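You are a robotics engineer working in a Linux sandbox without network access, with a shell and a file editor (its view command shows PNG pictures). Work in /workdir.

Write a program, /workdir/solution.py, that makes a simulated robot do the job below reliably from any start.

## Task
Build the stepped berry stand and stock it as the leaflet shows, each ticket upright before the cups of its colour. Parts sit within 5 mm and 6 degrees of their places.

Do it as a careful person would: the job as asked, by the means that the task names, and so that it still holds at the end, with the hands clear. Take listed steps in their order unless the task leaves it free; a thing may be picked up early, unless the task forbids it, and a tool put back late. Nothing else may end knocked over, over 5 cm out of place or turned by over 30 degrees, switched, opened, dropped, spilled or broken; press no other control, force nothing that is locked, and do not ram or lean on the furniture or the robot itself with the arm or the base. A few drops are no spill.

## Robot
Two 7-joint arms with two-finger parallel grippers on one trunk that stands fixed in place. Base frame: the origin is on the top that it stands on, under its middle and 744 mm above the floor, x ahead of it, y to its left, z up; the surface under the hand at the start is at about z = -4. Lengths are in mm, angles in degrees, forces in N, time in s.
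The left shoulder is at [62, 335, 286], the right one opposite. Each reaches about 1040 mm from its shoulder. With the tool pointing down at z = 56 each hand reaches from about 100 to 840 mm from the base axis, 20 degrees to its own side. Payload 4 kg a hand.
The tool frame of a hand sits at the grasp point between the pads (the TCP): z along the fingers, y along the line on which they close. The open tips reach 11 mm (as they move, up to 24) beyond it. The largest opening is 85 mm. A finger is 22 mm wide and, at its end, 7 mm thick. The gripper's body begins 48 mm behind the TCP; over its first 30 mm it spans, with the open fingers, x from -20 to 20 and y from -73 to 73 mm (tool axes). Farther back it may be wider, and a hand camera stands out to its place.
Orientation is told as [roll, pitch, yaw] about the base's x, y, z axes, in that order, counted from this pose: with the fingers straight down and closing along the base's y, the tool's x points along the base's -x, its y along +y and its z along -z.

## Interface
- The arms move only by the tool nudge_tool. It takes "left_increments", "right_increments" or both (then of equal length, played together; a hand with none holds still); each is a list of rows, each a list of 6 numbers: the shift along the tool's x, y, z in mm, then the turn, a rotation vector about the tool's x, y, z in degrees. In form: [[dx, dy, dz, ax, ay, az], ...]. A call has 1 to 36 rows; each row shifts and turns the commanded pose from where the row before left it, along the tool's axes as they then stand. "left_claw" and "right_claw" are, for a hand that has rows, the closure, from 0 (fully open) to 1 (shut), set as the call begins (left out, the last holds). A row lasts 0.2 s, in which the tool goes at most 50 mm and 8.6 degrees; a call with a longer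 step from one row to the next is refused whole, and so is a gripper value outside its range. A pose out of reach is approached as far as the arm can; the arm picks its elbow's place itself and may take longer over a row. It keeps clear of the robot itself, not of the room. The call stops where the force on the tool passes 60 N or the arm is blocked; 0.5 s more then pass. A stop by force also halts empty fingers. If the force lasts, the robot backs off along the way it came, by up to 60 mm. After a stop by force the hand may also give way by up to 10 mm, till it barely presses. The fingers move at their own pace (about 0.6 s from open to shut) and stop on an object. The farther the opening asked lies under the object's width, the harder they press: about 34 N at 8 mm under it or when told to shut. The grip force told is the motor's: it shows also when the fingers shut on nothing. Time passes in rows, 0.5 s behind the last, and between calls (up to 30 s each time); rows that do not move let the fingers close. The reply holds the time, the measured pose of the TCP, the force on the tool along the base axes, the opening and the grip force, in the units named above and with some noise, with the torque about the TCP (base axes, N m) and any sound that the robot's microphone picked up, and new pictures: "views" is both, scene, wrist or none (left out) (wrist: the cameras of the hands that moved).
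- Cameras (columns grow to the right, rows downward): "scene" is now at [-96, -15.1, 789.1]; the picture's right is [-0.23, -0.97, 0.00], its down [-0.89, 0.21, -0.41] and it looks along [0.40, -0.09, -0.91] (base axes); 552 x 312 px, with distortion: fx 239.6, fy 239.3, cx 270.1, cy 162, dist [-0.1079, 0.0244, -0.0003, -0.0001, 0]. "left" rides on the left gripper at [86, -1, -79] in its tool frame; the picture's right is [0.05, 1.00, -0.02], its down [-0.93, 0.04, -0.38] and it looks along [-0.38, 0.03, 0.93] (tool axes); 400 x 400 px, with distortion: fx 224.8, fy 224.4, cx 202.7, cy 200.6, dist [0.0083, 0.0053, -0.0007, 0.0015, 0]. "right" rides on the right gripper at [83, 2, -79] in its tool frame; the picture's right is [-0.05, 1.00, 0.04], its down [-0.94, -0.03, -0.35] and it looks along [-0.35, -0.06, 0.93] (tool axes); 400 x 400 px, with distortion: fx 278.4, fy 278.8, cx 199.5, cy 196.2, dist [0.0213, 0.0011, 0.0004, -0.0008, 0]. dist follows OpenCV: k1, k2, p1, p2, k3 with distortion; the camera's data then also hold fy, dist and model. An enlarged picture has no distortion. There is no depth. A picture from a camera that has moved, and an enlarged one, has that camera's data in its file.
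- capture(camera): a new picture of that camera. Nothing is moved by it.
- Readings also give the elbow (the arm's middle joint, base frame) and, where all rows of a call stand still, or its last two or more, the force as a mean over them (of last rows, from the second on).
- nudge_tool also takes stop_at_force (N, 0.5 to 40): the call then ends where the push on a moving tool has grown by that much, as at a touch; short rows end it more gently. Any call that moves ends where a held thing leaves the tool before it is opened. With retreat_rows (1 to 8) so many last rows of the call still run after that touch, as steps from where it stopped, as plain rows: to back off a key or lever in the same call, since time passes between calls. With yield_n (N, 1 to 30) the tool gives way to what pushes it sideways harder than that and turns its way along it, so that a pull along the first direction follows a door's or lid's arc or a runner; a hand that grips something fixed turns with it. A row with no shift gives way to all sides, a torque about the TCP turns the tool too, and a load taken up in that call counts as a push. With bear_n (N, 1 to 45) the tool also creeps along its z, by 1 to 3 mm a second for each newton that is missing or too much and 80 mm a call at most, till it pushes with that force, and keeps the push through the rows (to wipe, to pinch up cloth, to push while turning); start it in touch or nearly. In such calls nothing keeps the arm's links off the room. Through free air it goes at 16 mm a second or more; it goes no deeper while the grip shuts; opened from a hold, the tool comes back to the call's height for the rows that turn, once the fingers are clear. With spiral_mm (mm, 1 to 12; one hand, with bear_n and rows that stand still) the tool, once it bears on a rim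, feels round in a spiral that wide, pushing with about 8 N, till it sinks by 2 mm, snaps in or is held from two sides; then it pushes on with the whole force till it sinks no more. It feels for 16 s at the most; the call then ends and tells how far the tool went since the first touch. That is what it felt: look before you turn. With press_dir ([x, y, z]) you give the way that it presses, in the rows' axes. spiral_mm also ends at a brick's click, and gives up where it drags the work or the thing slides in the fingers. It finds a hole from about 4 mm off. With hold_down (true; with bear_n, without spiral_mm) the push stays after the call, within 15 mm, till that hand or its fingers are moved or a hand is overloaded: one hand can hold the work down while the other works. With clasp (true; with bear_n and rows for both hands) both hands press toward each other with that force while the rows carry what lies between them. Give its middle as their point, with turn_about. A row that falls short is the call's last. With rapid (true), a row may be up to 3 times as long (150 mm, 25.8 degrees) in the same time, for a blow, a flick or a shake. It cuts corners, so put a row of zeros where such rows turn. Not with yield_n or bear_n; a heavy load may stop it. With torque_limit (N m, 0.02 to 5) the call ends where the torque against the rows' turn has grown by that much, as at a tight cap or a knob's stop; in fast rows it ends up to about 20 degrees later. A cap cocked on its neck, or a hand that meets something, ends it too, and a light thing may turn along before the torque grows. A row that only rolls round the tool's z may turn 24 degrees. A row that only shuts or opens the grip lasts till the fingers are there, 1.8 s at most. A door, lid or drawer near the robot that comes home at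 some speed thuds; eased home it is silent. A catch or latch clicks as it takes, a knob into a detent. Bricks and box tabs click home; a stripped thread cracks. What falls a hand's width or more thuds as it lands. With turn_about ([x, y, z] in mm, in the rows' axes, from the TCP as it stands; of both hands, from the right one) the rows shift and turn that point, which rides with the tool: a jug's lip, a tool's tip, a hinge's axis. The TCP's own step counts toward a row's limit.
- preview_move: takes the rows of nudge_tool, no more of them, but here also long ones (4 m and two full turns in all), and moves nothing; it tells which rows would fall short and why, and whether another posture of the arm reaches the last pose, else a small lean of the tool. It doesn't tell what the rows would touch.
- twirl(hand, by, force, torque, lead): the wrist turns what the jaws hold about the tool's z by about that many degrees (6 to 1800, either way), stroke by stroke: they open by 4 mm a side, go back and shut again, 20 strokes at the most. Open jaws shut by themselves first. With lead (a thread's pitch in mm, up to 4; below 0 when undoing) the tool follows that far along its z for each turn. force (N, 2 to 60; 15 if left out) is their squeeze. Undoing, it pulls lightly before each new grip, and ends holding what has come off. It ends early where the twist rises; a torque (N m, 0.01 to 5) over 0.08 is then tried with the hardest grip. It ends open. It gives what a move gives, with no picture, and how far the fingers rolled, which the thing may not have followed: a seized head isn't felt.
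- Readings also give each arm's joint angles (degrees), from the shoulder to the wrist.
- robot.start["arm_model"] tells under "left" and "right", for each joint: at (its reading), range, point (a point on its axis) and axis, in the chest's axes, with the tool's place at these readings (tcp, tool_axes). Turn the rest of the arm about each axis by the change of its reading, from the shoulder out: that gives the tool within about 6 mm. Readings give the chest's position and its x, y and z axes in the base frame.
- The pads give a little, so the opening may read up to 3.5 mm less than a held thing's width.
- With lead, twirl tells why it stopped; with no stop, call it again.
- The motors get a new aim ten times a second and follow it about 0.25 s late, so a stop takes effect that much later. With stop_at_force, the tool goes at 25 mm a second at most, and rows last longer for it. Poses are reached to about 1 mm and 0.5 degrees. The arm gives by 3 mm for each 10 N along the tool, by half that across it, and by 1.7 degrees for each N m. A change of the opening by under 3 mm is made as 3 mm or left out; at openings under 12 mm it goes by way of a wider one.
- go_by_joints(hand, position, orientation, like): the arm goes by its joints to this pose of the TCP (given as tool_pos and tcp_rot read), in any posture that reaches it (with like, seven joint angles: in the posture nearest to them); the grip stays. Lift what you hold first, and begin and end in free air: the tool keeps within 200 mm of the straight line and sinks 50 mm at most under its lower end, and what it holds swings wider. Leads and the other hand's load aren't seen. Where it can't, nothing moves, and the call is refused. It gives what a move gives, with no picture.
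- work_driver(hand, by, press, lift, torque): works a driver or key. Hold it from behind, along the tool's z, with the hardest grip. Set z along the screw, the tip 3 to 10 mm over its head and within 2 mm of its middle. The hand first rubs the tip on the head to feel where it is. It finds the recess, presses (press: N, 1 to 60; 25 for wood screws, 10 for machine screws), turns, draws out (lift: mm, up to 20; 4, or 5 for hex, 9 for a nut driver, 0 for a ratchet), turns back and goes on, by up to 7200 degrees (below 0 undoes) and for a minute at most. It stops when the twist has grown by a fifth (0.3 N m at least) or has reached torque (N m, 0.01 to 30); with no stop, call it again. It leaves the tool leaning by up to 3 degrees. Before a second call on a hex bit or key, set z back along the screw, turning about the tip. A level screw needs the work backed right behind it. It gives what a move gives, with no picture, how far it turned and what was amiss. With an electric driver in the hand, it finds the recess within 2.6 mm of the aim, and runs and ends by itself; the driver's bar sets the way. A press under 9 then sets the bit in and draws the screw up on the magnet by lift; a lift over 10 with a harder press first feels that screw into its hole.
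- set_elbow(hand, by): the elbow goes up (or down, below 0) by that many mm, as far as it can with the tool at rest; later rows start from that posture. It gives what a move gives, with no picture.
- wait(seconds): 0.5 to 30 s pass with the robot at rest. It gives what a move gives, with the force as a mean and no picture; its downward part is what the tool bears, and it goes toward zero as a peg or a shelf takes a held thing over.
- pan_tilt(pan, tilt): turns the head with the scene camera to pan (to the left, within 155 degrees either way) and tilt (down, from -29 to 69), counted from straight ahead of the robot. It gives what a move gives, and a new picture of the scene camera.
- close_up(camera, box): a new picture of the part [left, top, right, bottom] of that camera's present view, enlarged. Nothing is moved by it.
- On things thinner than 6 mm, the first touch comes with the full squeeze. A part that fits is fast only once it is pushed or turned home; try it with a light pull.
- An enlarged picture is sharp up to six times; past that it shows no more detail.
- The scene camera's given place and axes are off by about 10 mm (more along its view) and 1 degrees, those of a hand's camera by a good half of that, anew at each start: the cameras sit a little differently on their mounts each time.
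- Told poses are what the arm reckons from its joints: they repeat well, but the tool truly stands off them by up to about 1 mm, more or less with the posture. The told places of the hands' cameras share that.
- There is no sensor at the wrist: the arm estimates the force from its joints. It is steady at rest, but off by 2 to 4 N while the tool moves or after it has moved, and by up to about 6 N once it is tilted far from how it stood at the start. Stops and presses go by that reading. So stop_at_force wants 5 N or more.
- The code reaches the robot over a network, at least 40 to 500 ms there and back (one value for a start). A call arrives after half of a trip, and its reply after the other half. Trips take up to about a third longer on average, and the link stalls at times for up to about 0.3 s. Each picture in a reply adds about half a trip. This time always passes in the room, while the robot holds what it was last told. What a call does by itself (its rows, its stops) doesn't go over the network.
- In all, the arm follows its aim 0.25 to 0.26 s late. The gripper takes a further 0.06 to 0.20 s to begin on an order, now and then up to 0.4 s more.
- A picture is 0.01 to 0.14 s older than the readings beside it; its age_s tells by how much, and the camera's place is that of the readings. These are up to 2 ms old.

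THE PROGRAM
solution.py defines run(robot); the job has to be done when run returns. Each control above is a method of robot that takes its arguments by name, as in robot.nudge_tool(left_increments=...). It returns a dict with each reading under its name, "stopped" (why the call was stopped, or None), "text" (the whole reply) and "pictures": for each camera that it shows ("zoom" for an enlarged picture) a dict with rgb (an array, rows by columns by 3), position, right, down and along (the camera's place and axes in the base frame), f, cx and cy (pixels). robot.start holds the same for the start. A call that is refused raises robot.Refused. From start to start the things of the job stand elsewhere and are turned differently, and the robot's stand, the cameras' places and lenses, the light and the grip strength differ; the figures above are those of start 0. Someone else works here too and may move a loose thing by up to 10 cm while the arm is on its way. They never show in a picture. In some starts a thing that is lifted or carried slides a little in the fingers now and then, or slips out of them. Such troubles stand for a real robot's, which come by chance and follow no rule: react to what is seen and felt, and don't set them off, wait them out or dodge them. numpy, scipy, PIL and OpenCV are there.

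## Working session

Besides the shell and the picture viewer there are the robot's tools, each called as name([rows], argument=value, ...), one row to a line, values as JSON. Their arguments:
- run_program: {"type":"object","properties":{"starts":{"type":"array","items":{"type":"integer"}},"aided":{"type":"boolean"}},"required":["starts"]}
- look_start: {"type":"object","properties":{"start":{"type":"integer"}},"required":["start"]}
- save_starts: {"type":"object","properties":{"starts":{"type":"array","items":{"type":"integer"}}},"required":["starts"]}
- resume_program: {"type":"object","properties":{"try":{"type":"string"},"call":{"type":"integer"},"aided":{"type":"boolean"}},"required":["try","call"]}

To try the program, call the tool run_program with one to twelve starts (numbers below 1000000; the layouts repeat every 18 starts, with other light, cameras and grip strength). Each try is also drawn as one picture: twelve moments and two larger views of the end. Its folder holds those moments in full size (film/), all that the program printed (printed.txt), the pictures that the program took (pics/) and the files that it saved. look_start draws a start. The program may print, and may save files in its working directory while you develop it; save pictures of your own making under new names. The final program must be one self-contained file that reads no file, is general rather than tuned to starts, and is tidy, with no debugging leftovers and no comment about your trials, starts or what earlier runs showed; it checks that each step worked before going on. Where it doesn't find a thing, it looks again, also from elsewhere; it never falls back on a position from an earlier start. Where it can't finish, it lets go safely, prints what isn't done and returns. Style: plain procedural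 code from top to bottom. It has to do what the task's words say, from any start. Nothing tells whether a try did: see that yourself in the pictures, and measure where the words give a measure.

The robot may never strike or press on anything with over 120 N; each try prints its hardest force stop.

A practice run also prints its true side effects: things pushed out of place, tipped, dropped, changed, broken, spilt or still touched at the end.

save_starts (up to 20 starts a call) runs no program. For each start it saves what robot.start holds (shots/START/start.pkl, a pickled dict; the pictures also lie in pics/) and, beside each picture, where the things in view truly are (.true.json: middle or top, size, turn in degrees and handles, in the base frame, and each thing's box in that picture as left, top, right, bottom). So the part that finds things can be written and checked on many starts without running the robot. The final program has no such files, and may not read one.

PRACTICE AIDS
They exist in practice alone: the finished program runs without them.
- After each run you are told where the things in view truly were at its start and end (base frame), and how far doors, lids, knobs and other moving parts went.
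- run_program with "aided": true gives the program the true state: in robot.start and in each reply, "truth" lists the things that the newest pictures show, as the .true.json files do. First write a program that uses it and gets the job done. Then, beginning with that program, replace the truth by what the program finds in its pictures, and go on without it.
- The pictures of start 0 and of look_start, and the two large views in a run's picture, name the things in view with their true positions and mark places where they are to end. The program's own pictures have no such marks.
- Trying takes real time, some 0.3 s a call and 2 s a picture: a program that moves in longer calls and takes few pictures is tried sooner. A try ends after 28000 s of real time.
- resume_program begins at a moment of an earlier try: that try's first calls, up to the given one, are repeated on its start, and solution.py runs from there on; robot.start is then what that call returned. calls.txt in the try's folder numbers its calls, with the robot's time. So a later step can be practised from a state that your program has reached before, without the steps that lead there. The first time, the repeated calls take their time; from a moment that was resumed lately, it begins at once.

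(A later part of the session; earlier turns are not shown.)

```bash
cd /workdir && cat src/75_move_parts.py
```

```text
# ---------------------------------------------------------------- picking and placing

def take_hold(w, hand, thing, grip):
    w.held[hand], w.hold[hand] = thing, inverse(tool_of(w, hand)) @ thing.pose
    w.grasp[hand] = SimpleNamespace(release=grip.release, hold=w.hold[hand], origin=thing.pose, slid=False,
                                    edge_on=thing.kind in THIN and grip.width < 20, evidence=0.05, false_alarms=0)


def let_go(w, hand):
    """Opens the fingers a little, draws them back and opens them fully."""
    set_fingers(w, hand, w.grasp[hand].release)
    w.held[hand] = None
    glide(w, hand, tool_of(w, hand) @ shift(z=-60), 12)
    set_fingers(w, hand, 85)


def raise_load(w, hand, goal, pace, rest=1):
    nudge(w, hand, np.vstack([rows_between(tool_of(w, hand), goal, pace), np.zeros((rest, 6))]))
    check_hold(w, hand)
    if gap(tool_of(w, hand), goal)[0] > 3:
        glide(w, hand, goal, pace)


def close_in(w, hand, thing, on_thing):
    """Takes the tool by sight and feel to a pose that is given in the thing's frame."""
    check_loose(w, snap(w, hand), thing)
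    if feel(w, hand, thing.pose @ on_thing, 5):
        raise Trouble(f"the fingers met something beside the {thing.name}")


def last_look(w, hand, thing):
    """Updates the place of the thing between the fingers; returns the view."""
    view = snap(w, hand)
    pose, support = refine(w, [view], thing, thing.pose, [1.5, 1.5, 0.3, 0.1, 0.1, 1], [4, 3, 2, 2])
    if support > TRUST[thing.kind]:
        thing.pose = pose
    return view


def slide_on(w, hand, cup, on_cup, opening):
    """Narrows the fingers and then pushes them down over a cup's lid, step by step, until they are there or catch.

    Fingers that are held up short of the opening asked bite hard, so they are set anew until they stand no wider.
    """
    for spare in np.arange(0.45, -0.8, -0.03):
        set_fingers(w, hand, 0)
        if set_fingers(w, hand, opening + spare) < opening + 0.05:
            break
    play = w.reading[hand + "_width"] - opening - spare  # DEV
    up = Z if tilt_of(cup.pose) < 45 else unit(cup.pose[2, :3] - on_cup[:3, 1] * (cup.pose @ on_cup)[2, 1])
    for height in (38, 30):
        close_in(w, hand, cup, shift(*height * up) @ on_cup)
    tool, up, margin = tool_of(w, hand), cup.pose[:3, :3] @ up, 6.0
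    unloaded = np.array(w.reading[hand + "_wrist_force"])
    trace = []  # DEV
    for _ in range(36):
        rows = rows_between(tool, shift(*-up * np.clip(0.5 + margin / 4, 0.5, 1.8)) @ tool, 1.1)
        push = (nudge(w, hand, rows)[hand + "_wrist_force"] - unloaded) @ up
        trace.append("%.0f/%.1f/%.1f" % (push, w.reading[hand + "_width"] - opening - spare, w.reading[hand + "_grip_force"]))  # DEV
        margin = min(6 + 1.2 * w.reading[hand + "_grip_force"], 10.5) - push
        if margin < 0 or (tool_of(w, hand) - cup.pose @ on_cup)[:3, 3] @ up < 3:
            break
    print("  trace", round(spare, 2), round(play, 2), *trace)  # DEV


def lifts_cup(w, hand, cup, grip, least):
    """Tells whether the cup comes along, held with the least force or more, when the fingers are raised a little."""
    view, tool, rim = last_look(w, hand, cup), tool_of(w, hand), CUP.rim * w.scale * Z
    cup.pose = shift(*-tool[:3, 1] * apply(inverse(tool) @ cup.pose, rim)[1]) @ cup.pose
    take_hold(w, hand, cup, grip)
    grasp = w.grasp[hand]
    grasp.imprint = imprint(w, view, cup)
    raise_load(w, hand, shift(z=6) @ tool, 6, 5)
    if length(apply(w.hold[hand], rim) - apply(grasp.hold, rim)) < 2 and grip_force(w, hand) >= least:
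        return True
    glide(w, hand, tool, 3)
    w.held[hand], cup.pose = None, grasp.origin
    return False


def grip_cup(w, hand, cup, grip, on_cup):
    """Grips a cup as lightly as will hold it and tells whether it is held; its feel sets the next one's squeeze."""
    for _ in range(2):
        slide_on(w, hand, cup, on_cup, grip.width - w.squeeze)
        passed, force = gap(tool_of(w, hand), cup.pose @ on_cup)[0] < 8.5, grip_force(w, hand)
        print("  slid", round(gap(tool_of(w, hand), cup.pose @ on_cup)[0], 1), end="")  # DEV
        print("  wedge", round(w.squeeze, 1), round(grip.width - w.reading[hand + "_width"], 1), round(force, 1), not passed)  # DEV
        held = passed and feels_load(w, hand) and lifts_cup(w, hand, cup, grip, 1.3 - 0.25 * len(cup.snags))
        limits = (-0.8, 0.4) if held else (0.4, 0.7) if passed else (-0.8, -0.4)
        change = np.clip((7.2 - force - 1.2 * w.squeeze) / 3.5, *limits)
        w.squeeze = np.clip(w.squeeze + change, CUP_SQUEEZE.least, CUP_SQUEEZE.most + 0.2 * min(len(cup.snags), 4))
        if held:
            return True
        if not passed:
            nudge(w, hand, rows_between(tool_of(w, hand), shift(z=4) @ tool_of(w, hand), 2))
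        set_fingers(w, hand, grip.opening)
        glide(w, hand, cup.pose @ on_cup @ shift(z=-60), 10)
    cup.snags.append(tool_of(w, hand)[:3, 1])
    return False


def pinch(w, hand, opening):
    """Closes the fingers bit by bit until they press lightly; they take no short steps, so each begins wider."""
    for opening in opening - 0.12 * np.arange(30):
        set_fingers(w, hand, opening + 3.6)
        set_fingers(w, hand, opening)
        if grip_force(w, hand) > 1.5:
            break


def grip_board(w, hand, thing, grip, on_thing):
    """Grips firmly, but a ticket only lightly where it is taken edge to edge; tells whether the fingers hold it."""
    for short in (28, 0):
        close_in(w, hand, thing, on_thing @ shift(z=-short))
    last_look(w, hand, thing)
    if thing.kind == "ticket" and grip.width > 20:
        set_fingers(w, hand, grip.width + 4)
        feel(w, hand, shift(z=-4) @ tool_of(w, hand), 1)
        pinch(w, hand, grip.width + 0.8)
    else:
        set_fingers(w, hand, grip.width - np.interp(w.strength, STRENGTHS, SQUEEZE))
    print("  grip", round(w.reading[hand + "_width"] - grip.width, 1), w.reading[hand + "_grip_force"])  # DEV
    if w.reading[hand + "_width"] < grip.width + 2.5 and feels_load(w, hand):
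        take_hold(w, hand, thing, grip)
    return w.held[hand] is thing


def pick(w, plan):
    thing, hand = plan.thing, plan.hand
    print(thing.name, hand, "cost", round(plan.cost, 1), "lean", round(180 - tilt_of(plan.tool)), thing.pose[:3, 3])  # DEV
    on_thing = inverse(thing.pose) @ plan.tool
    thing.misses[hand] += 1
    travel(w, other_hand(hand), PARKED)
    travel(w, hand, plan.joints)
    view = snap(w, hand)
    check_loose(w, view, thing)
    check_neighbours(w, view, thing, thing.pose[:3, 3])
    try:
        glide(w, hand, thing.pose @ on_thing @ shift(z=-60), 10, plan.grip.opening)
        if not (grip_cup if thing.kind == "cup" else grip_board)(w, hand, thing, plan.grip, on_thing):
            raise Trouble(f"the fingers did not get hold of the {thing.name}")
    except Trouble:
        if not w.held[hand]:
            set_fingers(w, hand, plan.grip.opening)
            glide(w, hand, plan.tool @ shift(z=-HOVER), 12)
        raise
    origin = w.grasp[hand].origin
    if thing.sunk and gap(thing.rack, origin)[0] < 8:
        thing.rack = shift(*origin[:2, 3], thing.rack[2, 3]) @ turn(Z, yaw_of(origin))
    thing.sunk = 0
    raise_load(w, hand, shift(z=LIFT) @ origin @ inverse(w.grasp[hand].hold), 8)


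def carry_over(w, hand, targets):
    """Takes the held thing above the handiest of the targets; returns that target and the view from there."""
    thing, grasp = w.held[hand], w.grasp[hand]
    for _ in range(4):
        if grasp.slid:
            measure_slide(w, hand)
        cost, tool, joints = best_approach(w, hand, thing, targets @ inverse(w.hold[hand]), grasp.release, False)
        if cost == np.inf:
            raise Trouble(f"the {thing.name} cannot be set down as it is held")
        target = tool @ w.hold[hand]
        travel(w, hand, joints)
        view = check_hold(w, hand)
        if not grasp.slid and max(gap(tool @ w.hold[hand], target)) < 8:
            break
    return target, view


def goals_of(thing, seated_pose):
    """The poses in which the thing may be let go into its seat."""
    return seated_pose @ shift(z=LET_GO[thing.kind]) @ likenesses(thing)


def insert(w, hand, base, seat):
    """Sets the held thing into a seat of the base; returns the seat turned the way in which the thing went in."""
    thing, grasp = w.held[hand], w.grasp[hand]
    entry, free = ENTRY[thing.kind] * w.scale, LET_GO[thing.kind]
    for attempt, (x, y) in enumerate(PROBES):
        grasp.slid |= attempt == 2 and grasp.edge_on
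        if attempt == 0 or grasp.slid:
            target, view = carry_over(w, hand, goals_of(thing, base.pose @ seat))
            seat = inverse(base.pose) @ target @ shift(z=-free)
            if base is w.plinth:
                watch_stand(w, view)
        glide(w, hand, base.pose @ seat @ shift(x, y, entry + 10) @ inverse(w.hold[hand]), 8)
        check_base(w, check_hold(w, hand), base)
        if grasp.slid and attempt % 3 < 2:
            continue
        tool = base.pose @ seat @ shift(x, y) @ inverse(w.hold[hand])
        for height in (6, 3):
            glide(w, hand, shift(z=entry + height) @ tool, 4)
        feel(w, hand, shift(z=free - 1) @ tool, 2.5)
        thing.sunk = RACK.depth * (base is not w.plinth)
        check_hold(w, hand)
        distance, angle = misfit(thing, thing.pose, base.pose @ seat @ shift(z=free))
        print("  in", d6(base.pose @ seat, thing.pose))  # DEV
        if distance < 0.42 * (entry - free) and angle < (5 if thing.colour else 2.5):
            let_go(w, hand)
            thing.pose = base.pose @ seat
            return seat
        thing.sunk = 0
        glide(w, hand, shift(z=8) @ tool_of(w, hand), 4)
    raise Trouble(f"the {thing.name} did not go into its seat")


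def put_down(w, hand, rests):
    """Sets the held thing down in one of the poses."""
    thing = w.held[hand]
    rest, view = carry_over(w, hand, rests)
    check_neighbours(w, view, thing, rest[:3, 3])
    if any(gap(rest, slot)[0] < 1 for slot in free_slots(w, thing)):
        insert(w, hand, new_thing("slot", rest), np.eye(4))
        return
    glide(w, hand, shift(z=30) @ rest @ inverse(w.hold[hand]), 8)
    check_hold(w, hand)
    glide(w, hand, shift(z=20) @ rest @ inverse(w.hold[hand]), 6)
    feel(w, hand, shift(z=-1.5) @ rest @ inverse(w.hold[hand]), 2.5)
    let_go(w, hand)
    thing.pose = rest
    if thing.kind == "ticket" and 5 < tilt_of(rest) < 20:
        thing.sunk = RACK.depth
        check_lean(w, thing)


def shove(w, plan):
    travel(w, other_hand(plan.hand), PARKED)
    travel(w, plan.hand, plan.joints)
    check_loose(w, snap(w, plan.hand), plan.thing)
    glide(w, plan.hand, plan.tool @ shift(z=-60), 10, 0)
    touched, end = feel(w, plan.hand, plan.tool, 4), shift(*plan.stroke) @ plan.tool
    if plan.on_top:
        nudge(w, plan.hand, np.vstack([np.zeros((6, 6)), rows_between(plan.tool, end, 5)]), bear_n=9)
    elif not touched:
        feel(w, plan.hand, end, 4)
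    lose(w, plan.thing)


def fetch(w, name, seat):
    """Picks up a thing of that name so that it can go into the seat, by way of a rest if need be; returns the hand."""
    choice = [thing for thing in loose(w) if thing.name == name and thing.pose is not None]
    if not choice:
        raise Trouble(f"no {name} was found")
    goals, options = goals_of(choice[0], w.plinth.pose @ seat), grips(w, choice[0])
    strays = [thing for thing in choice if thing.last_seen is not None]
    for _ in range(6):
        plan = plan_fetch(w, strays, options, goals) or plan_fetch(w, choice, options, goals)
        if not plan:
            break
        try:
            pick(w, plan)
        except Trouble:
            doubt(w, plan.thing)
            raise
        if gap(plan.target, goals[0])[0] < 1:
            return plan.hand
        put_down(w, plan.hand, plan.target @ likenesses(plan.thing))
    for thing in choice if not plan else ():
        level = thing.kind in THIN and abs(thing.pose[2, 1]) > 0.99
        plan = level and plan_shove(w, thing, True) or not thing.sunk and plan_shove(w, thing, False)
        if plan:
            shove(w, plan)
            raise Trouble(f"the {name} had to be slid into the open")
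    for thing in strays:
        lose(w, thing)
    raise Trouble(f"no {name} can be taken to its seat")


def set_aside(w, hand):
    """Puts the held thing in a safe place, or else lets it go just above where it was."""
    thing, grasp = w.held[hand], w.grasp[hand]
    back_off(w, hand)
    for rests in rest_choices(w, thing):
        tools = rests @ inverse(w.hold[hand])
        if len(rests) and best_approach(w, hand, thing, tools, grasp.release, False)[0] < np.inf:
            put_down(w, hand, rests)
            return
    put_down(w, hand, shift(z=6) @ grasp.origin[None])
    lose(w, thing)


def lower_here(w, hand):
    thing = w.held[hand]
    feel(w, hand, shift(z=w.table - heights(w, thing, thing.pose)[0]) @ tool_of(w, hand), 5)
    let_go(w, hand)
```

```bash
cd /workdir && cat src/00_head.py src/78_recover.py src/80_world.py src/30_see.py
```

```text
"""Builds the stepped berry stand and stocks it as the leaflet shows.

Lengths are in mm and angles in degrees. A pose is a 4 x 4 matrix in the base frame.
"""
from functools import cache
from types import SimpleNamespace

import cv2
import numpy as np
from scipy import ndimage
from scipy.sparse.csgraph import dijkstra
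from scipy.spatial.transform import Rotation

HANDS = ("left", "right")
CAMERAS = HANDS + ("scene",)
X, Y, Z = np.eye(3)
DOWN = np.diag([-1.0, 1.0, -1.0, 1.0])
PARKED = np.array([0.0, -22.0, 0.0, 80.0, 0.0, 65.0, 0.0])
ALOFT = np.array([0.0, -5.0, 0.0, 85.0, 0.0, 100.0, 0.0])  # out of the way with a load
HOVER, LIFT = 100, 75  # how far off the tool waits before a grip, and how high it lifts
SPARES, SLACK = (15, 7), 8.5  # how much wider than a thing the fingers open to take it and to leave it
ALL_ROUND = ((0, 20), (-70, -15), (70, -15))  # spins and leans of a hand that looks a thing over
ON_TABLE, ANYHOW = [7, 7, 0.3, 0.1, 0.1, 5], [14, 14, 14, 12, 12, 8]  # leeway of a fit along and about x, y and z

# Proportions of the kit; its size is measured. A part's origin is the middle of its foot, x runs along it.
# The plinth's ticket rail lies toward -y, a side's highest step toward +x.
PLINTH = SimpleNamespace(length=288, width=240, height=21.8, groove_x=123.2, groove_y=10.9, groove_length=198,
                         groove_width=12.85, groove_floor=4, rail_y=-108.5, rail_length=218.6, rail_width=17.8,
                         rail_top=33.8, pitch=73.55, slot_length=57.25, slot_width=4.85, slot_floor=22)
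SIDE = SimpleNamespace(run=65.45, thickness=11.9, low=37.7, rise=31.7, peg_radius=3.9, peg_shoulder=13.5, peg_height=16)
TREAD = SimpleNamespace(length=274, width=53.6, height=12.9, hole_x=123.1, hole_radius=4.4, pitch=73.4,
                        pocket_radius=19.75, pocket_floor=4)
TICKET = SimpleNamespace(length=55.55, thickness=3.97, height=39.7)
CUP = SimpleNamespace(foot_radius=17.4, neck_radius=22.6, neck=43.5, rim_radius=23.7, rim=45.8, mouth_radius=21.7,
                      height=65.3)
RACK = SimpleNamespace(floor=4, depth=16, bar_top=12, bar_width=35.8)
LEAFLET = SimpleNamespace(width=438, height=310, slope=60)
# Stretches of an open finger pad's outline, in the tool's frame: its far edge, its end and its near corner.
PAD = (((-10.7, 42.5, -20), (-10.7, 42.5, 5.9)), ((-5.7, 42.5, 10.9), (5.7, 42.5, 10.9)),
       ((9.7, 42.2, 9.3), (9.7, 43.5, 9.3)))
# How far under a board's width the fingers close, for a weak and for a strong gripper (its force in N when shut).
STRENGTHS, SQUEEZE = (30, 45), (8, 6)
# How far under a cup's width the fingers are set before they slide onto it; closing them on it would dent it.
CUP_SQUEEZE = SimpleNamespace(first=3.3, least=1.8, most=4.7)
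# How deep a part's seat is, and how far above the seat's floor it is let go.
ENTRY = {"side": 18, "tread": 16, "cup": 9, "ticket": 12}
LET_GO = {"side": 0, "tread": 0, "cup": 0, "ticket": 4}
# Offsets at which a part is tried in its seat, one after the other.
PROBES = ((0, 0), (0, 0), (0, 0), (1.4, 0), (-1.4, 0), (0, 0.8), (0, -0.8),
          (1.2, 1), (-1.2, -1), (1.2, -1), (-1.2, 1), (2.8, 0), (-2.8, 0))
# Turns about its x in which a part lies on the table, and in which it may lean on something.
LYING = {"side": (0, 90, -90), "tread": (0, 90, 180), "cup": (0, 82), "ticket": (0, 90)}
LEANING = {"side": (30, -30, 60, -60), "tread": (30, 60), "cup": (40, 120), "ticket": (30, 60)}
# Share of its outline that has to show for a part to count as seen where it is expected, and as found elsewhere.
TRUST = {"side": 0.45, "tread": 0.8, "cup": 0.4, "ticket": 0.5}
FOUND = {"plinth": 0.7, "side": 0.7, "tread": 0.84, "cup": 0.56, "ticket": 0.72}
THIN = ("side", "ticket")

# Weights of red, green and blue that rise across an edge toward the named surface.
BRIGHT = np.array([0.33, 0.34, 0.33])
WOODEN = np.array([1.0, 0.0, -1.0])
CHALKY = np.array([0.0, 0.3, 0.7])
COLOURS = {"red": np.array([0.8, -0.8, 0.0]), "green": np.array([-0.7, 1.5, -0.8]), "blue": np.array([-0.6, -0.5, 1.1])}
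# Hue, its leeway and the least saturation of a paint, in the plane of log(red / green) and log(green / blue).
PAINTS = {"wood": (46, 34, 0.12), "red": (-6, 24, 0.35), "green": (118, 34, 0.18), "blue": (-110, 32, 0.15)}


class Trouble(Exception):
    """A step did not work out."""


class Refusal(Trouble):
    """The robot refused a call."""


def varied(record, **changes):
    return SimpleNamespace(**{**vars(record), **changes})


# ---------------------------------------------------------------- after a mishap

def clear_hand(w, hand):
    """Raises the hand and parks it, unless it still holds something."""
    try:
        back_off(w, hand)
        if w.held[hand]:
            check_hold(w, hand)
    except Trouble as trouble:
        print(f"On raising the {hand} hand: {trouble}.")
    if not w.held[hand]:
        travel(w, hand, PARKED)
        set_fingers(w, hand, 85)


def clear_hands(w):
    for hand in HANDS:
        clear_hand(w, hand)


def find_stand(w):
    for hand in HANDS:
        travel(w, hand, ALOFT if w.held[hand] else PARKED)
    stand = whole_stand(w)
    if not find_upright(varied(w, things=loose(w)), panorama(w), stand, (stand.pose[:3, 3], 130)):
        raise Trouble("the stand was not found again")
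    set_base(w, w.plinth, stand.pose)
    w.stand_lost = False


def sightings(w, near):
    """Views in which to seek a lost thing, each with the part of the table to search: near the point, then all."""
    near = np.r_[near[:2], w.table]
    yield snap_at(w, "scene", near + circle(0, 0, 0, 190)), (near, 170)
    for view in close_views(w, near, 400, [(None, 10)]):
        yield view, (near, 200)
    whole = panorama(w)
    yield whole, None
    for point in patrol(w, whole, near):
        for view in close_views(w, point, 460, [(None, 0)]):
            yield view, None


def examine(w, thing, pose):
    """Looks from close by and from several sides at what seems to be the lost thing; tells whether it is."""
    thing.pose, middle = pose, middle_of(w, thing, pose)
    views = close_views(w, middle, 250 if thing.colour else 340, ALL_ROUND)
    thing.pose, thing.sunk = None, 0
    if not views:
        return False
    pose, trust = match_fallen(w, views, thing, (middle, 80))
    if thing.rack is not None and length(thing.rack[:3, 3] - middle) < 100:
        racked = best_match(w, views, varied(thing, sunk=RACK.depth), [thing.rack], [5, 2, 0.5, 2, 0.1, 1])
        if racked[1] > max(trust - 0.03, FOUND[thing.kind]):
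            (pose, trust), thing.sunk = racked, RACK.depth
    print("  EXAMINE", thing.name, pose is not None and (middle_of(w, thing, pose), round(tilt_of(pose))), round(trust, 2))  # DEV
    if trust > FOUND[thing.kind]:
        thing.pose = lettering_up(w, views[0], thing, pose) if thing.kind == "ticket" and tilt_of(pose) > 20 else pose
    return thing.pose is not None


def find_lost(w, thing):
    """Looks for a thing until it is found or the whole table has been seen."""
    for view, around in sightings(w, 300 * X if thing.last_seen is None else thing.last_seen):
        if thing.sunk:
            if find_upright(w, view, thing, around) and examine(w, thing, thing.pose):
                return
        else:
            pose, trust = match_fallen(w, [view], thing, around)
            print("  SEEK", thing.name, view.camera, pose is not None and (middle_of(w, thing, pose), round(tilt_of(pose))), round(trust, 2))  # DEV
            if trust > 0.8 * FOUND[thing.kind] and examine(w, thing, pose):
                return


def recover(w, name):
    """Finds again what has gone astray; a part that turns out to sit in an open seat stays there."""
    for thing in loose(w):
        if thing.pose is None and (thing.last_seen is not None or thing.name == name) and not any(w.held.values()):
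            find_lost(w, thing)
            if thing.pose is None:
                thing.last_seen, thing.sunk = None, 0
                continue
            for wanted, seat in open_steps(w):
                if wanted == thing.name and max(misfit(thing, thing.pose, w.plinth.pose @ seat)) < 4:
                    thing.seat = seat


def inspect_stand(w):
    """Looks from several sides whether the parts that bear nothing still sit where they belong."""
    views = close_views(w, apply(w.plinth.pose, 60 * Z), 360, [(-70, -10), (0, 20), (70, -10)])
    for view in views:
        check_base(w, view, w.plinth)
    parts = seated(w)
    for thing in parts:
        if thing.colour or not any(other.kind == {"side": "tread", "tread": "cup"}[thing.kind] for other in parts):
            if not check_seat(w, views, thing):
                print(f"The {thing.name} has left its seat.")
    clear_hands(w)


# ---------------------------------------------------------------- the job

def new_world(robot):
    start = robot.start
    w = SimpleNamespace(robot=robot, reading=start, arms={hand: read_arm(start, hand) for hand in HANDS},
                        head=camera_pose(start["pictures"]["scene"]), balance=dict.fromkeys(CAMERAS, np.ones(3)),
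                        held=dict.fromkeys(HANDS), hold={}, grasp={}, strength=0.0, stand_lost=False,
                        squeeze=CUP_SQUEEZE.first, random=np.random.default_rng(0))
    w.cameras = {camera: {**picture, "rgb": None, "size": np.array(picture["rgb"].shape[1::-1])}
                 for camera, picture in start["pictures"].items()}
    w.mount = {hand: inverse(tool_of(w, hand)) @ camera_pose(start["pictures"][hand]) for hand in HANDS}
    return w


def open_steps(w):
    """Names and seats of the parts that the stand still lacks, in the leaflet's order."""
    p = PLINTH
    rows = [(p.groove_y + (i - 1) * SIDE.run, p.groove_floor + SIDE.low + i * SIDE.rise) for i in range(3)]
    steps = [("side", (i * p.groove_x, p.groove_y, p.groove_floor), 90) for i in (-1, 1)]
    steps += [("tread", (0, y, z), 0) for y, z in rows]
    steps += [(f"{colour} cup", (i * TREAD.pitch, y, z + TREAD.pocket_floor), 0)
              for i, colour in enumerate(w.columns, -1) for y, z in rows]
    steps += [(f"{colour} ticket", (i * p.pitch, p.rail_y, p.slot_floor), 0) for i, colour in enumerate(w.columns, -1)]
    steps = [(name, shift(*w.scale * np.array(place)) @ turn(Z, yaw)) for name, place, yaw in steps]
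    return [(name, seat) for name, seat in steps if not any(gap(seat, thing.seat)[0] < 1 for thing in seated(w))]


def do_step(w, name, seat):
    hand = next((hand for hand in HANDS if w.held[hand]), None) or fetch(w, name, seat)
    thing = w.held[hand]
    thing.seat = insert(w, hand, w.plinth, seat)
    view = snap(w, hand)
    check_base(w, view, w.plinth)
    if not check_seat(w, [view], thing):
        raise Trouble(f"the {thing.name} is not in its seat")


def regroup(w, failures):
    """Frees the hands after a mishap, and looks the stand over when mishaps keep coming."""
    clear_hands(w)
    if w.stand_lost:
        find_stand(w)
    for hand in HANDS:
        if w.held[hand] and failures > 1:
            set_aside(w, hand)
    if failures % 3 == 0 and seated(w):
        inspect_stand(w)


def build(w):
    """Works through the steps, trying each again after a mishap; tells whether the stand passed the last look."""
    failures, most_seated = 0, 0
    while failures < 14:
        checkpoint(w)  # DEV
        try:
            if failures:
                regroup(w, failures)
            if open_steps(w):
                recover(w, open_steps(w)[0][0])
            if open_steps(w):
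                do_step(w, *open_steps(w)[0])
            if len(seated(w)) > most_seated:
                failures, most_seated = 0, len(seated(w))
            if not open_steps(w):
                inspect_stand(w)
                if not open_steps(w):
                    return True
                failures += 1
        except Trouble as trouble:
            print(f"Trying again: {trouble}.")
            failures += 1
    return False


def give_up(w):
    """Puts down what the hands hold, if need be on whatever is below, and takes the hands away."""
    for hand in HANDS:
        for way in (set_aside, lower_here, clear_hand):
            try:
                if w.held[hand] or way is clear_hand:
                    way(w, hand)
            except Trouble as trouble:
                print(f"On freeing the {hand} hand: {trouble}.")


def run(robot):
    w = new_world(robot)
    if not survey(w):
        give_up(w)
        print("Not done: nothing has been built, because the table could not be surveyed.")
    elif build(w):
        print("The stand is built and stocked.")
    else:
        give_up(w)
        print("Not done:", ", ".join(name for name, _ in open_steps(w)) or "the last look at the stand")
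# ---------------------------------------------------------------- fitting shapes to pictures

def lens(view, correction):
    """Matrix from the base frame to pixels; the correction is shift, turn and change of focal length in percent."""
    focal = view.focal * (1 + correction[6] / 100)
    inner = np.array([[focal, 0, view.middle[0], 0], [0, focal, view.middle[1], 0], [0, 0, 1, 0], [0, 0, 0, 1]])
    return inner @ inverse(view.pose @ twist(correction))


def lens_of(w, view):
    return lens(view, w.correction[view.camera])


def eye_of(w, view):
    return (view.pose @ twist(w.correction[view.camera]))[:3, 3]


def project(matrix, points):
    seen = apply(matrix, points)
    return seen[..., :2] / np.maximum(seen[..., 2:], 1e-3) - 1e6 * (seen[..., 2:] < 10)


def in_picture(view, pixels, border=3):
    return ((pixels > border) & (pixels < np.array(view.image.shape[1::-1]) - 1 - border)).all(-1)


def sample(image, pixels):
    flat = np.clip(pixels, -9, 9999).astype(np.float32).reshape(-1, 2)
    padded = np.resize(flat, (len(flat) // 1024 + 1, 1024, 2))
    values = cv2.remap(image, padded, None, cv2.INTER_LINEAR, borderMode=cv2.BORDER_REPLICATE)
    return values.reshape(-1, *image.shape[2:])[:len(flat)].reshape(*pixels.shape[:-1], *image.shape[2:])


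def hidden(points, eye, blocks, margin):
    """Which points have a block between them and the eye."""
    behind = np.zeros(len(points), bool)
    for first in range(0, len(points) * bool(len(blocks)), 2000):
        start = within_blocks(points[first:first + 2000], blocks)
        way = within_blocks(eye, blocks) - start + 1e-9
        half = blocks[:, 12:15] + blocks[:, 15:] + margin
        a, b = (-half - start) / way, (half - start) / way
        enters, leaves = np.minimum(a, b).max(-1), np.maximum(a, b).min(-1)
        behind[first:first + 2000] = (np.maximum(enters, 0) < np.minimum(leaves, 0.9)).any(-1)
    return behind


def visible_edges(w, view, thing, pose):
    """The edge samples that the view should show: the thing's outline, or its face's where a thin part lies flat."""
    eye, placed = eye_of(w, view), sized(pose, w.scale)
    own_eye = apply(inverse(placed), eye)
    rays = unit(own_eye - thing.edges[:, :3])
    along, inner, outer = np.einsum("ni,nji->jn", rays, thing.edges[:, 3:12].reshape(-1, 3, 3))
    outline = np.abs(thing.edges[:, 7]) > 0.99 if lies_flat(thing, pose) else outer <= 0
    edges = thing.edges[outline & (inner > 0) & (np.abs(along) < 0.96) & (thing.edges[:, 2] >= thing.sunk)]
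    edges = edges[in_picture(view, project(lens_of(w, view) @ placed, edges[:, :3]))]
    points = apply(placed, edges[:, :3])
    return edges[~(hidden(edges[:, :3], own_eye, thing.core, -0.15) | hidden(points, eye, view.robot, 1.5)
                   | hidden(points, eye, part_blocks(w, [thing]), -0.3))]


def edge_pixels(matrix, edges):
    """Pixels of edge samples and the directions from them into their faces."""
    pixels = project(matrix, edges[:, :3])
    along = unit(project(matrix, edges[:, :3] + 0.2 * edges[:, 3:6]) - pixels)
    return pixels, along[..., ::-1] * [1, -1]


def find_steps(view, pixels, inward, tints, reach):
    """Offset and strength of the colour step nearest to each expected edge point."""
    offsets = np.arange(-reach - 3, reach + 3.01, 0.5)
    sideways = inward[:, None, None, ::-1] * [1, -1] * np.array([-1.5, -0.5, 0.5, 1.5])[:, None]
    across = pixels[:, None, None] + inward[:, None, None] * offsets[:, None, None]
    colours = sample(view.image, across + sideways).mean(2)
    slope = ndimage.gaussian_filter1d((colours * tints[:, None]).sum(-1), 1.8, axis=1, order=1) * 2
    slope /= colours.mean((1, 2))[:, None] + 15
    before, middle, after = slope[:, 4:-6], slope[:, 5:-5], slope[:, 6:-4]
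    peaks = np.where((middle >= before) & (middle > after), np.maximum(middle, 0), 0)
    best = np.arange(len(pixels)), np.argmax(peaks / (1 + (offsets[5:-5] / reach) ** 2), 1)
    fine = 0.25 * (after[best] - before[best]) / np.maximum(2 * middle[best] - before[best] - after[best], 1e-9)
    return offsets[5:-5][best[1]] + np.clip(fine, -0.25, 0.25), peaks[best]


def fit(sights, matrices, spread, reaches, guess=0.0):
    """Finds the unknowns that lay edge samples on the pictures' edges.

    sights pairs views with samples, matrices(unknowns) gives each pair's projection and spread says how far
    the unknowns may stray from zero. Returns them, their uncertainty and the share of samples found per pair.
    """
    spread = np.asarray(spread, float)
    values = guess + np.zeros(len(spread))
    for reach in reaches:
        found, weights = [], []
        for (view, edges), matrix in zip(sights, matrices(values)):
            pixels, inward = edge_pixels(matrix, edges)
            offset, strength = find_steps(view, pixels, inward, edges[:, 12:], reach)
            found.append((edges[:, :3], pixels + inward * offset[:, None], inward))
            weights.append(np.clip((strength - 0.008) / 0.05, 0, 1))
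        weights = np.concatenate(weights)

        def misses(unknowns):
            return np.concatenate([((project(matrix, points) - pixels) * inward).sum(1)
                                   for (points, pixels, inward), matrix in zip(found, matrices(unknowns))])

        miss = misses(values)
        rates = np.stack([misses(values + 0.001 * step) - miss for step in np.diag(spread)], 1) / 0.001
        for tolerance in reach * np.array([0.8, 0.5, 0.3, 0.25]):
            weighted = rates.T * (weights / (1 + (miss / tolerance) ** 2) ** 2 / (3 * tolerance) ** 2)
            doubt = np.linalg.inv(weighted @ rates + np.eye(len(spread)))
            step = -doubt @ (weighted @ miss + values / spread)
            values, miss = values + step * spread, miss + rates @ step
    good = np.split((np.abs(miss) < 1.2) & (weights > 0.1), np.cumsum([len(edges) for _, edges in sights])[:-1])
    return values, np.sqrt(np.diag(doubt)) * spread, np.array([hits.mean() for hits in good])
```

```bash
cd /workdir && cat /tmp/tk.py; cat dev/off.py; cat dev/x_tr.py; cat dev/quiet.py; cat dev/build.sh dev/final.sh dev/ed.py
```

```text
import sys; sys.path.insert(0,'/tmp')
from rp import *
from multiprocessing import Pool
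D=pickle.load(open('/tmp/cups.pkl','rb'))
def tex(view,o):
    logs=np.log(view.image.astype(np.float32)+12)
    logs=logs-o.get('chroma',0)*logs.mean(-1,keepdims=True)
    if o.get('tint'): logs=logs+o['tint']*(logs@COLOURS[o['colour']].astype(np.float32))[...,None]*[1,0,0]; logs=logs.astype(np.float32)*np.float32([1,o.get('rest',0),o.get('rest',0)])
    return np.tanh((cv2.GaussianBlur(logs,(0,0),o.get('s1',1.5))-cv2.GaussianBlur(logs,(0,0),o.get('s2',5)))/o.get('sat',.08))
def imp(w,view,pose,o):
    hs=np.r_[np.arange(o.get('low',4),46,o.get('step',3)),np.arange(46,62)]
    radii=np.interp(hs,[0,CUP.rim,55,62],[CUP.foot_radius,CUP.neck_radius,16,0])
    if o.get('rim'): radii=np.where((hs>43)&(hs<46.5),CUP.rim_radius,radii)
    pts=np.vstack([circle(0,0,z,r,int(2.5*r)) for z,r in zip(hs,radii)])*w.scale
    eye=apply(inverse(pose),eye_of(w,view))
    pts=pts[(unit(pts-np.minimum(pts[:,2:]+2,35)*Z)*unit(eye-pts)).sum(1)>o.get('graze',.2)]
    wt=np.repeat(np.where(pts[:,2]>o.get('cutz',47.5)*w.scale,o.get('dome',1),1),3)
    return pts,sample(tex(view,o),project(lens_of(w,view)@pose,pts)).ravel(),wt.astype(np.float32)
def trk(w,view,hold,im,o):
    tool=view.tool; pose=tool@hold; pts,pat,wt=im
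    if o.get('mask'): wt=wt*np.repeat(~hidden(apply(pose,pts),eye_of(w,view),view.blocks,2),3)
    pivot=shift(*apply(pose,CUP.rim*w.scale*Z))@turn(Z,bearing(*tool[:2,1])-90)
    image,slide=tex(view,o),np.zeros(3)
    coarse=np.arange(-6,7,2),np.arange(-6,7,1.5),np.arange(-12,13,3)
    for ranges in [coarse]+o.get('fine',[3*[np.arange(-1.5,1.6,.5)]]):
        slides=slide+np.stack(np.meshgrid(*ranges),-1).reshape(-1,3)
        poses=turn(Y,slides[:,2]); poses[:,0,3],poses[:,2,3]=slides[:,0],-slides[:,1]
        poses=pivot@poses@inverse(pivot)@pose
        seen=sample(image,project(lens_of(w,view)@poses,pts))
        match=unit(seen.reshape(len(seen),-1)*wt)@unit(pat*wt)
        best=np.argmax(match-np.abs(slides)@o.get('pen',[.02,.005,.005])); slide=slides[best]
    return poses[best],match[best]
def one(a):
    i,o=a; c=D[i]; o=dict(o,colour=c.colour); im=imp(c.w,c.first,c.pose,o); out=[]; rng=np.random.default_rng(i)
    v=c.views[1]; ref=inverse(v.tool)@trk(c.w,v,c.hold,im,o)[0]
    for k,v in enumerate(c.views):
        if not (v.near and k in(2,3,4)): continue
        row=[i,k]
        for off in (0,1):
            rim=shift(*apply(c.hold,CUP.rim*c.w.scale*Z))
            hold=rim@turn(Y,off*rng.uniform(-5,5))@inverse(rim)@c.hold@shift(z=off*rng.uniform(0,4))
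            p,m=trk(c.w,v,hold,im,o); F=turn(Z,bearing(*v.tool[:2,0]))
            d=(p-v.tool@ref)[:3,3]@F[:3,:3]; row+=[d[0],d[2],m]
        out.append(row)
    return out
def bench(o):
    with Pool(2) as p: R=np.array(sum(p.map(one,[(i,o) for i,c in enumerate(D) if len(c.views) in(4,5) and c.views[3].near]),[]))
    s=''
    for sel in (R[:,1]<4,R[:,1]==4):
        r=R[sel]; s+=' || n%d x %s off %s m %s'%(len(r),np.percentile(abs(r[:,2]),[50,90,98,100]).round(1),np.percentile(abs(r[:,5]),[50,90,98,100]).round(1),np.percentile(r[:,4],[0,2,50]).round(2))
    print({k:v for k,v in o.items() if k not in B or k!='fine' and B[k]!=v},R[-1,2:].round(1),'\n   ',s,flush=True); return R

F=[[np.arange(-2,3,1),np.arange(-3,3.1,.5),np.arange(-5,5.1,1)],[np.arange(-.5,.6,.5),np.arange(-.75,.8,.25),np.arange(-1.5,1.6,.5)]]
B=dict(dome=.3,mask=1,low=1,step=1.5,rim=1,chroma=.7,fine=F)
import sys,pickle;sys.path.insert(0,'/workdir')
import solution as S
from solution import *
np.set_printoptions(precision=2,suppress=True,linewidth=200)
def world(st):
    return SimpleNamespace(reading=st,arms={h:read_arm(st,h) for h in HANDS},correction={c:np.zeros(7) for c in HANDS+('scene',)},scale=1.0,things=[])
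def mkview(w,p):
    P=shift(*p['position']);P[:3,:3]=Rotation.from_matrix(np.array([p['right'],p['down'],p['along']]).T).as_matrix()
    w.reading=p['read']
    return SimpleNamespace(camera=p['cam'],pose=P,focal=p['f'],middle=np.array([p['cx'],p['cy']]),image=p['rgb'].astype(np.float32),robot=np.vstack([arm_blocks(w,h) for h in HANDS]+[mast_blocks()]))
def draw(w,v,things,k=2):
    im=cv2.resize(np.clip(v.image,0,255).astype(np.uint8),None,fx=k,fy=k,interpolation=cv2.INTER_CUBIC)
    for t in things:
        e=visible_edges(w,v,t,t.pose)
        for u in project(lens_of(w,v)@sized(t.pose,w.scale),e[:,:3]):
            cv2.circle(im,tuple(int(round(x)) for x in ((u+.5)*k-.5)*8),7,(0,255,255),-1,cv2.LINE_AA,3)
    return im
def sheet(ims,cols,out='/workdir/pics/a.png'):
    h=max(i.shape[0] for i in ims);wd=max(i.shape[1] for i in ims)
    W=np.zeros((h*((len(ims)+cols-1)//cols),wd*cols,3),np.uint8)
    for i,im in enumerate(ims): W[i//cols*h:i//cols*h+im.shape[0],i%cols*wd:i%cols*wd+im.shape[1]]=im
    cv2.imwrite(out,W[...,::-1])
COL={'cran':'red','blue':'blue','goos':'green'}
def from_truth(t):
    k=t['name'].split()[-1]
    return new_thing(k,shift(*t['centre'][:2],t['foot_top_z'][0])@turn(Z,t['yaw']),COL.get(t['name'][:4]))
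def flat(x): return twist([x[0],x[1],x[2],0,0,x[3]])
import glob,os,time
def rundir(r): return sorted(glob.glob(f'/workdir/runs/{r}*'))[-1]
def calls(r): return sorted(int(os.path.basename(f)[1:5]) for f in glob.glob(rundir(r)+'/v*.pkl'))
_shape={}
def loadv(r,n):
    v,d=pickle.load(open(rundir(r)+'/v%04d.pkl'%n,'rb'))
    v=SimpleNamespace(**v);v.image=cv2.imdecode(v.image,1).astype(np.float32);w=SimpleNamespace(**d)
    for t in w.things:
        if t.name not in _shape: _shape[t.name]=new_thing(t.kind,None,t.colour)
        for k in('edges','spots','core','blocks'): setattr(t,k,getattr(_shape[t.name],k))
    w.plinth=w.things[0];w.held={h:None if i is None else w.things[i] for h,i in w.held.items()}
    for h in HANDS:
        if w.held[h]: w.held[h].pose=tool_of(w,h)@w.hold[h]
    return w,v
def show(r,ns,cols=4,k=1,marks=True):
    ims=[]
    for n in ns:
        w,v=loadv(r,n);im=draw(w,v,[t for t in w.things if t.pose is not None and marks],k).copy()
        cv2.putText(im,str(n),(2,14),0,.5,(255,255,0));ims.append(im)
    sheet(ims,cols)
import builtins; print = S.print = builtins.print
def checkpoints(r): return sorted(int(os.path.basename(f)[1:5]) for f in glob.glob(rundir(r)+'/w*.pkl'))
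def loadw(r,n=None):
    w=SimpleNamespace(**pickle.load(open(rundir(r)+'/w%04d.pkl'%(n if n and n>0 else checkpoints(r)[n or 0]),'rb')))
    for t in w.things:
        f=new_thing(t.kind,None,t.colour)
        for k,x in vars(f).items():
            if k in('edges','spots','core','blocks','misses') or not hasattr(t,k): setattr(t,k,x)
    return w
def chainplan(w,t,goals):
    t0=time.time();out=[];G=grips(w,t)
    for i in range(4):
        p=plan_fetch(w,[t],G,goals);d=p and gap(p.target,goals[0])[0]<1
        if not p:
            p=plan_shove(w,t)
            if not p: out.append('FAIL');break
            out.append('shove %s %d %s'%(p.hand[0],round(180-tilt_of(p.tool)),np.round(p.stroke[:2]))); t.pose=shift(*p.stroke)@t.pose; continue
        out.append('%s w%d %d>%d %s'%(p.hand[0],p.grip.width,round(180-tilt_of(p.tool)),round(180-tilt_of(p.target@p.grip.pose)),'seat' if d else 'slot' if any(gap(p.target,s)[0]<1 for s in free_slots(w,t)) else 't%d'%round(tilt_of(p.target))))
        if d: break
        t.pose=p.target
    return ' | '.join(out),round(time.time()-t0)
def small(r,ns,cols=5,px=330,only=True,out='/workdir/pics/a.png'):
    ims=[]
    for n in ns:
        rr=r
        if isinstance(n,tuple): rr,n=n
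        w,v=loadv(rr,n);held=[t for t in w.held.values() if t]
        im=draw(w,v,held if held and only else [t for t in w.things if t.pose is not None and t.colour],1)
        im=cv2.resize(im,(px,int(px*im.shape[0]/im.shape[1])),interpolation=cv2.INTER_AREA); im=(255*(im/255)**0.7).astype(np.uint8)
        cv2.putText(im,str(n),(2,14),0,.5,(255,255,0));ims.append(im)
    sheet(ims,cols,out)

_check_hold = check_hold
def check_hold(w, hand):
    thing = w.held[hand]
    v = _check_hold(w, hand)
    if thing.kind == 'cup' and 'last' in TRUTH:
        m = middle_of(w, thing, thing.pose)
        c = [t for t in TRUTH['last'] if 'cup' in t['name'] and 'centre' in t]
        if c:
            t = min(c, key=lambda t: length(np.array(t['centre']) - m))
            print('   [%d] TRUE' % _C[0], np.array(t['centre']) - m, 'tilt', t.get('tilt'), 'est', round(tilt_of(thing.pose), 1), 'F', w.reading[hand + '_wrist_force'])
    return v
import builtins, pickle, time
_W = []
def print(*a, **k):
    with open('log.txt', 'a') as f:
        builtins.print(*a, file=f, **k)
np.set_printoptions(precision=2, suppress=True, linewidth=200)
_snap, _call, _N, _C = snap, call, [0], [0]
TRUTH = {}
def call(w, control, **a):
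    _C[0] += 1
    j0 = control == 'go_by_joints' and joints_of(w, a['hand'])
    try:
        r = _call(w, control, **a)
    except Refusal as e:
        print('   [%d] WHY' % _C[0], str(e)[:230]); raise
    if control == 'go_by_joints' and (r['stopped'] or np.abs(joints_of(w, a['hand']) - a['like']).max() > 8 or length(tool_of(w, a['hand'])[:3, 3] - a['position']) > 5):
        print('   [%d] ODD' % _C[0], a['hand'], j0, np.array(a['like']), joints_of(w, a['hand']), np.array(a['position']), tool_of(w, a['hand'])[:3, 3], joints_of(w, other_hand(a['hand'])), r['text'].split('clock')[0][:300])
    if r.get('truth'): TRUTH['last'] = r['truth']
    if r.get('stopped'): print('   [%d] %s stopped: %s' % (_C[0], control, r['stopped'][:90]))
    if control != 'close_up' and ('sound' in r['text'] or 'hear' in r['text']): print('   [%d] SOUND' % _C[0], [l for l in r['text'].split('\n') if 'sound' in l or 'hear' in l])
    return r
def state(w):
    d = {k: v for k, v in vars(w).items() if k != 'robot'}
    d['reading'] = {k: v for k, v in w.reading.items() if k != 'pictures'}
    return d
def snap(w, camera, box=None):
    v = _snap(w, camera, box)
    d = state(w)
    d['things'] = [SimpleNamespace(**{k: x for k, x in vars(t).items() if k not in ('edges', 'spots', 'core', 'blocks')}) for t in w.things]
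    d['held'] = {h: next((i for i, t in enumerate(w.things) if t is w.held[h]), None) for h in HANDS}
    d.pop('plinth'); d.pop('steps', None)
    pickle.dump(({**vars(v), 'image': cv2.imencode('.png', np.clip(v.image, 0, 255).astype(np.uint8))[1]}, d), open('v%04d.pkl' % _C[0], 'wb'))
    return v
def checkpoint(w):
    pickle.dump(state(w), open('w%04d.pkl' % _C[0], 'wb'))
    print('== call', _C[0], 'clock', w.reading['clock'], 'cpu', round(time.process_time()))
def d6(a, b):
    e = inverse(a) @ b
    return np.r_[e[:3, 3], rotation_vector(e)]

_glide = glide
def glide(w, hand, goal, *a, **k):
    j0, t0 = joints_of(w, hand), tool_of(w, hand)
    try:
        return _glide(w, hand, goal, *a, **k)
    except Trouble:
        print('   GLIDE', _C[0], 'wanted', d6(t0, goal), 'miss', d6(goal, tool_of(w, hand)), j0, joints_of(w, hand), w.reading['text'].split('\n')[0][:200])
        raise

def lost(w, hand):
    snap(w, 'scene')
    print('LOST', [(t['name'], t['centre'], t['tilt']) for t in call(w, 'capture', camera='scene').get('truth', []) if t['tilt']])
#!/bin/bash
cd /workdir
cat src/*.py "$@" > solution.py
python3 -m py_compile solution.py
#!/bin/bash
cd /workdir
python3 - <<'P'
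import glob,re
parts=[]
for f in sorted(glob.glob('src/*.py')):
    s=''.join(l for l in open(f) if '# DEV' not in l)
    parts.append(s.strip('\n'))
s='\n\n\n'.join(parts)+'\n'
s=re.sub(r'\n{4,}','\n\n\n',s)
open('solution.py','w').write(s)
P
python3 -m py_compile solution.py
def sub(f,a,b,n=1):
    f='/workdir/src/'+f.replace('.py','')+'.py';s=open(f).read();assert s.count(a)>=1,(f,a);open(f,'w').write(s.replace(a,b) if n==0 else s.replace(a,b,n))
def cut(f,a,b,new):
    f='/workdir/src/'+f.replace('.py','')+'.py';s=open(f).read();i=s.index(a);j=s.index(b,i+1) if b else len(s);open(f,'w').write(s[:i]+new+s[j:])
```

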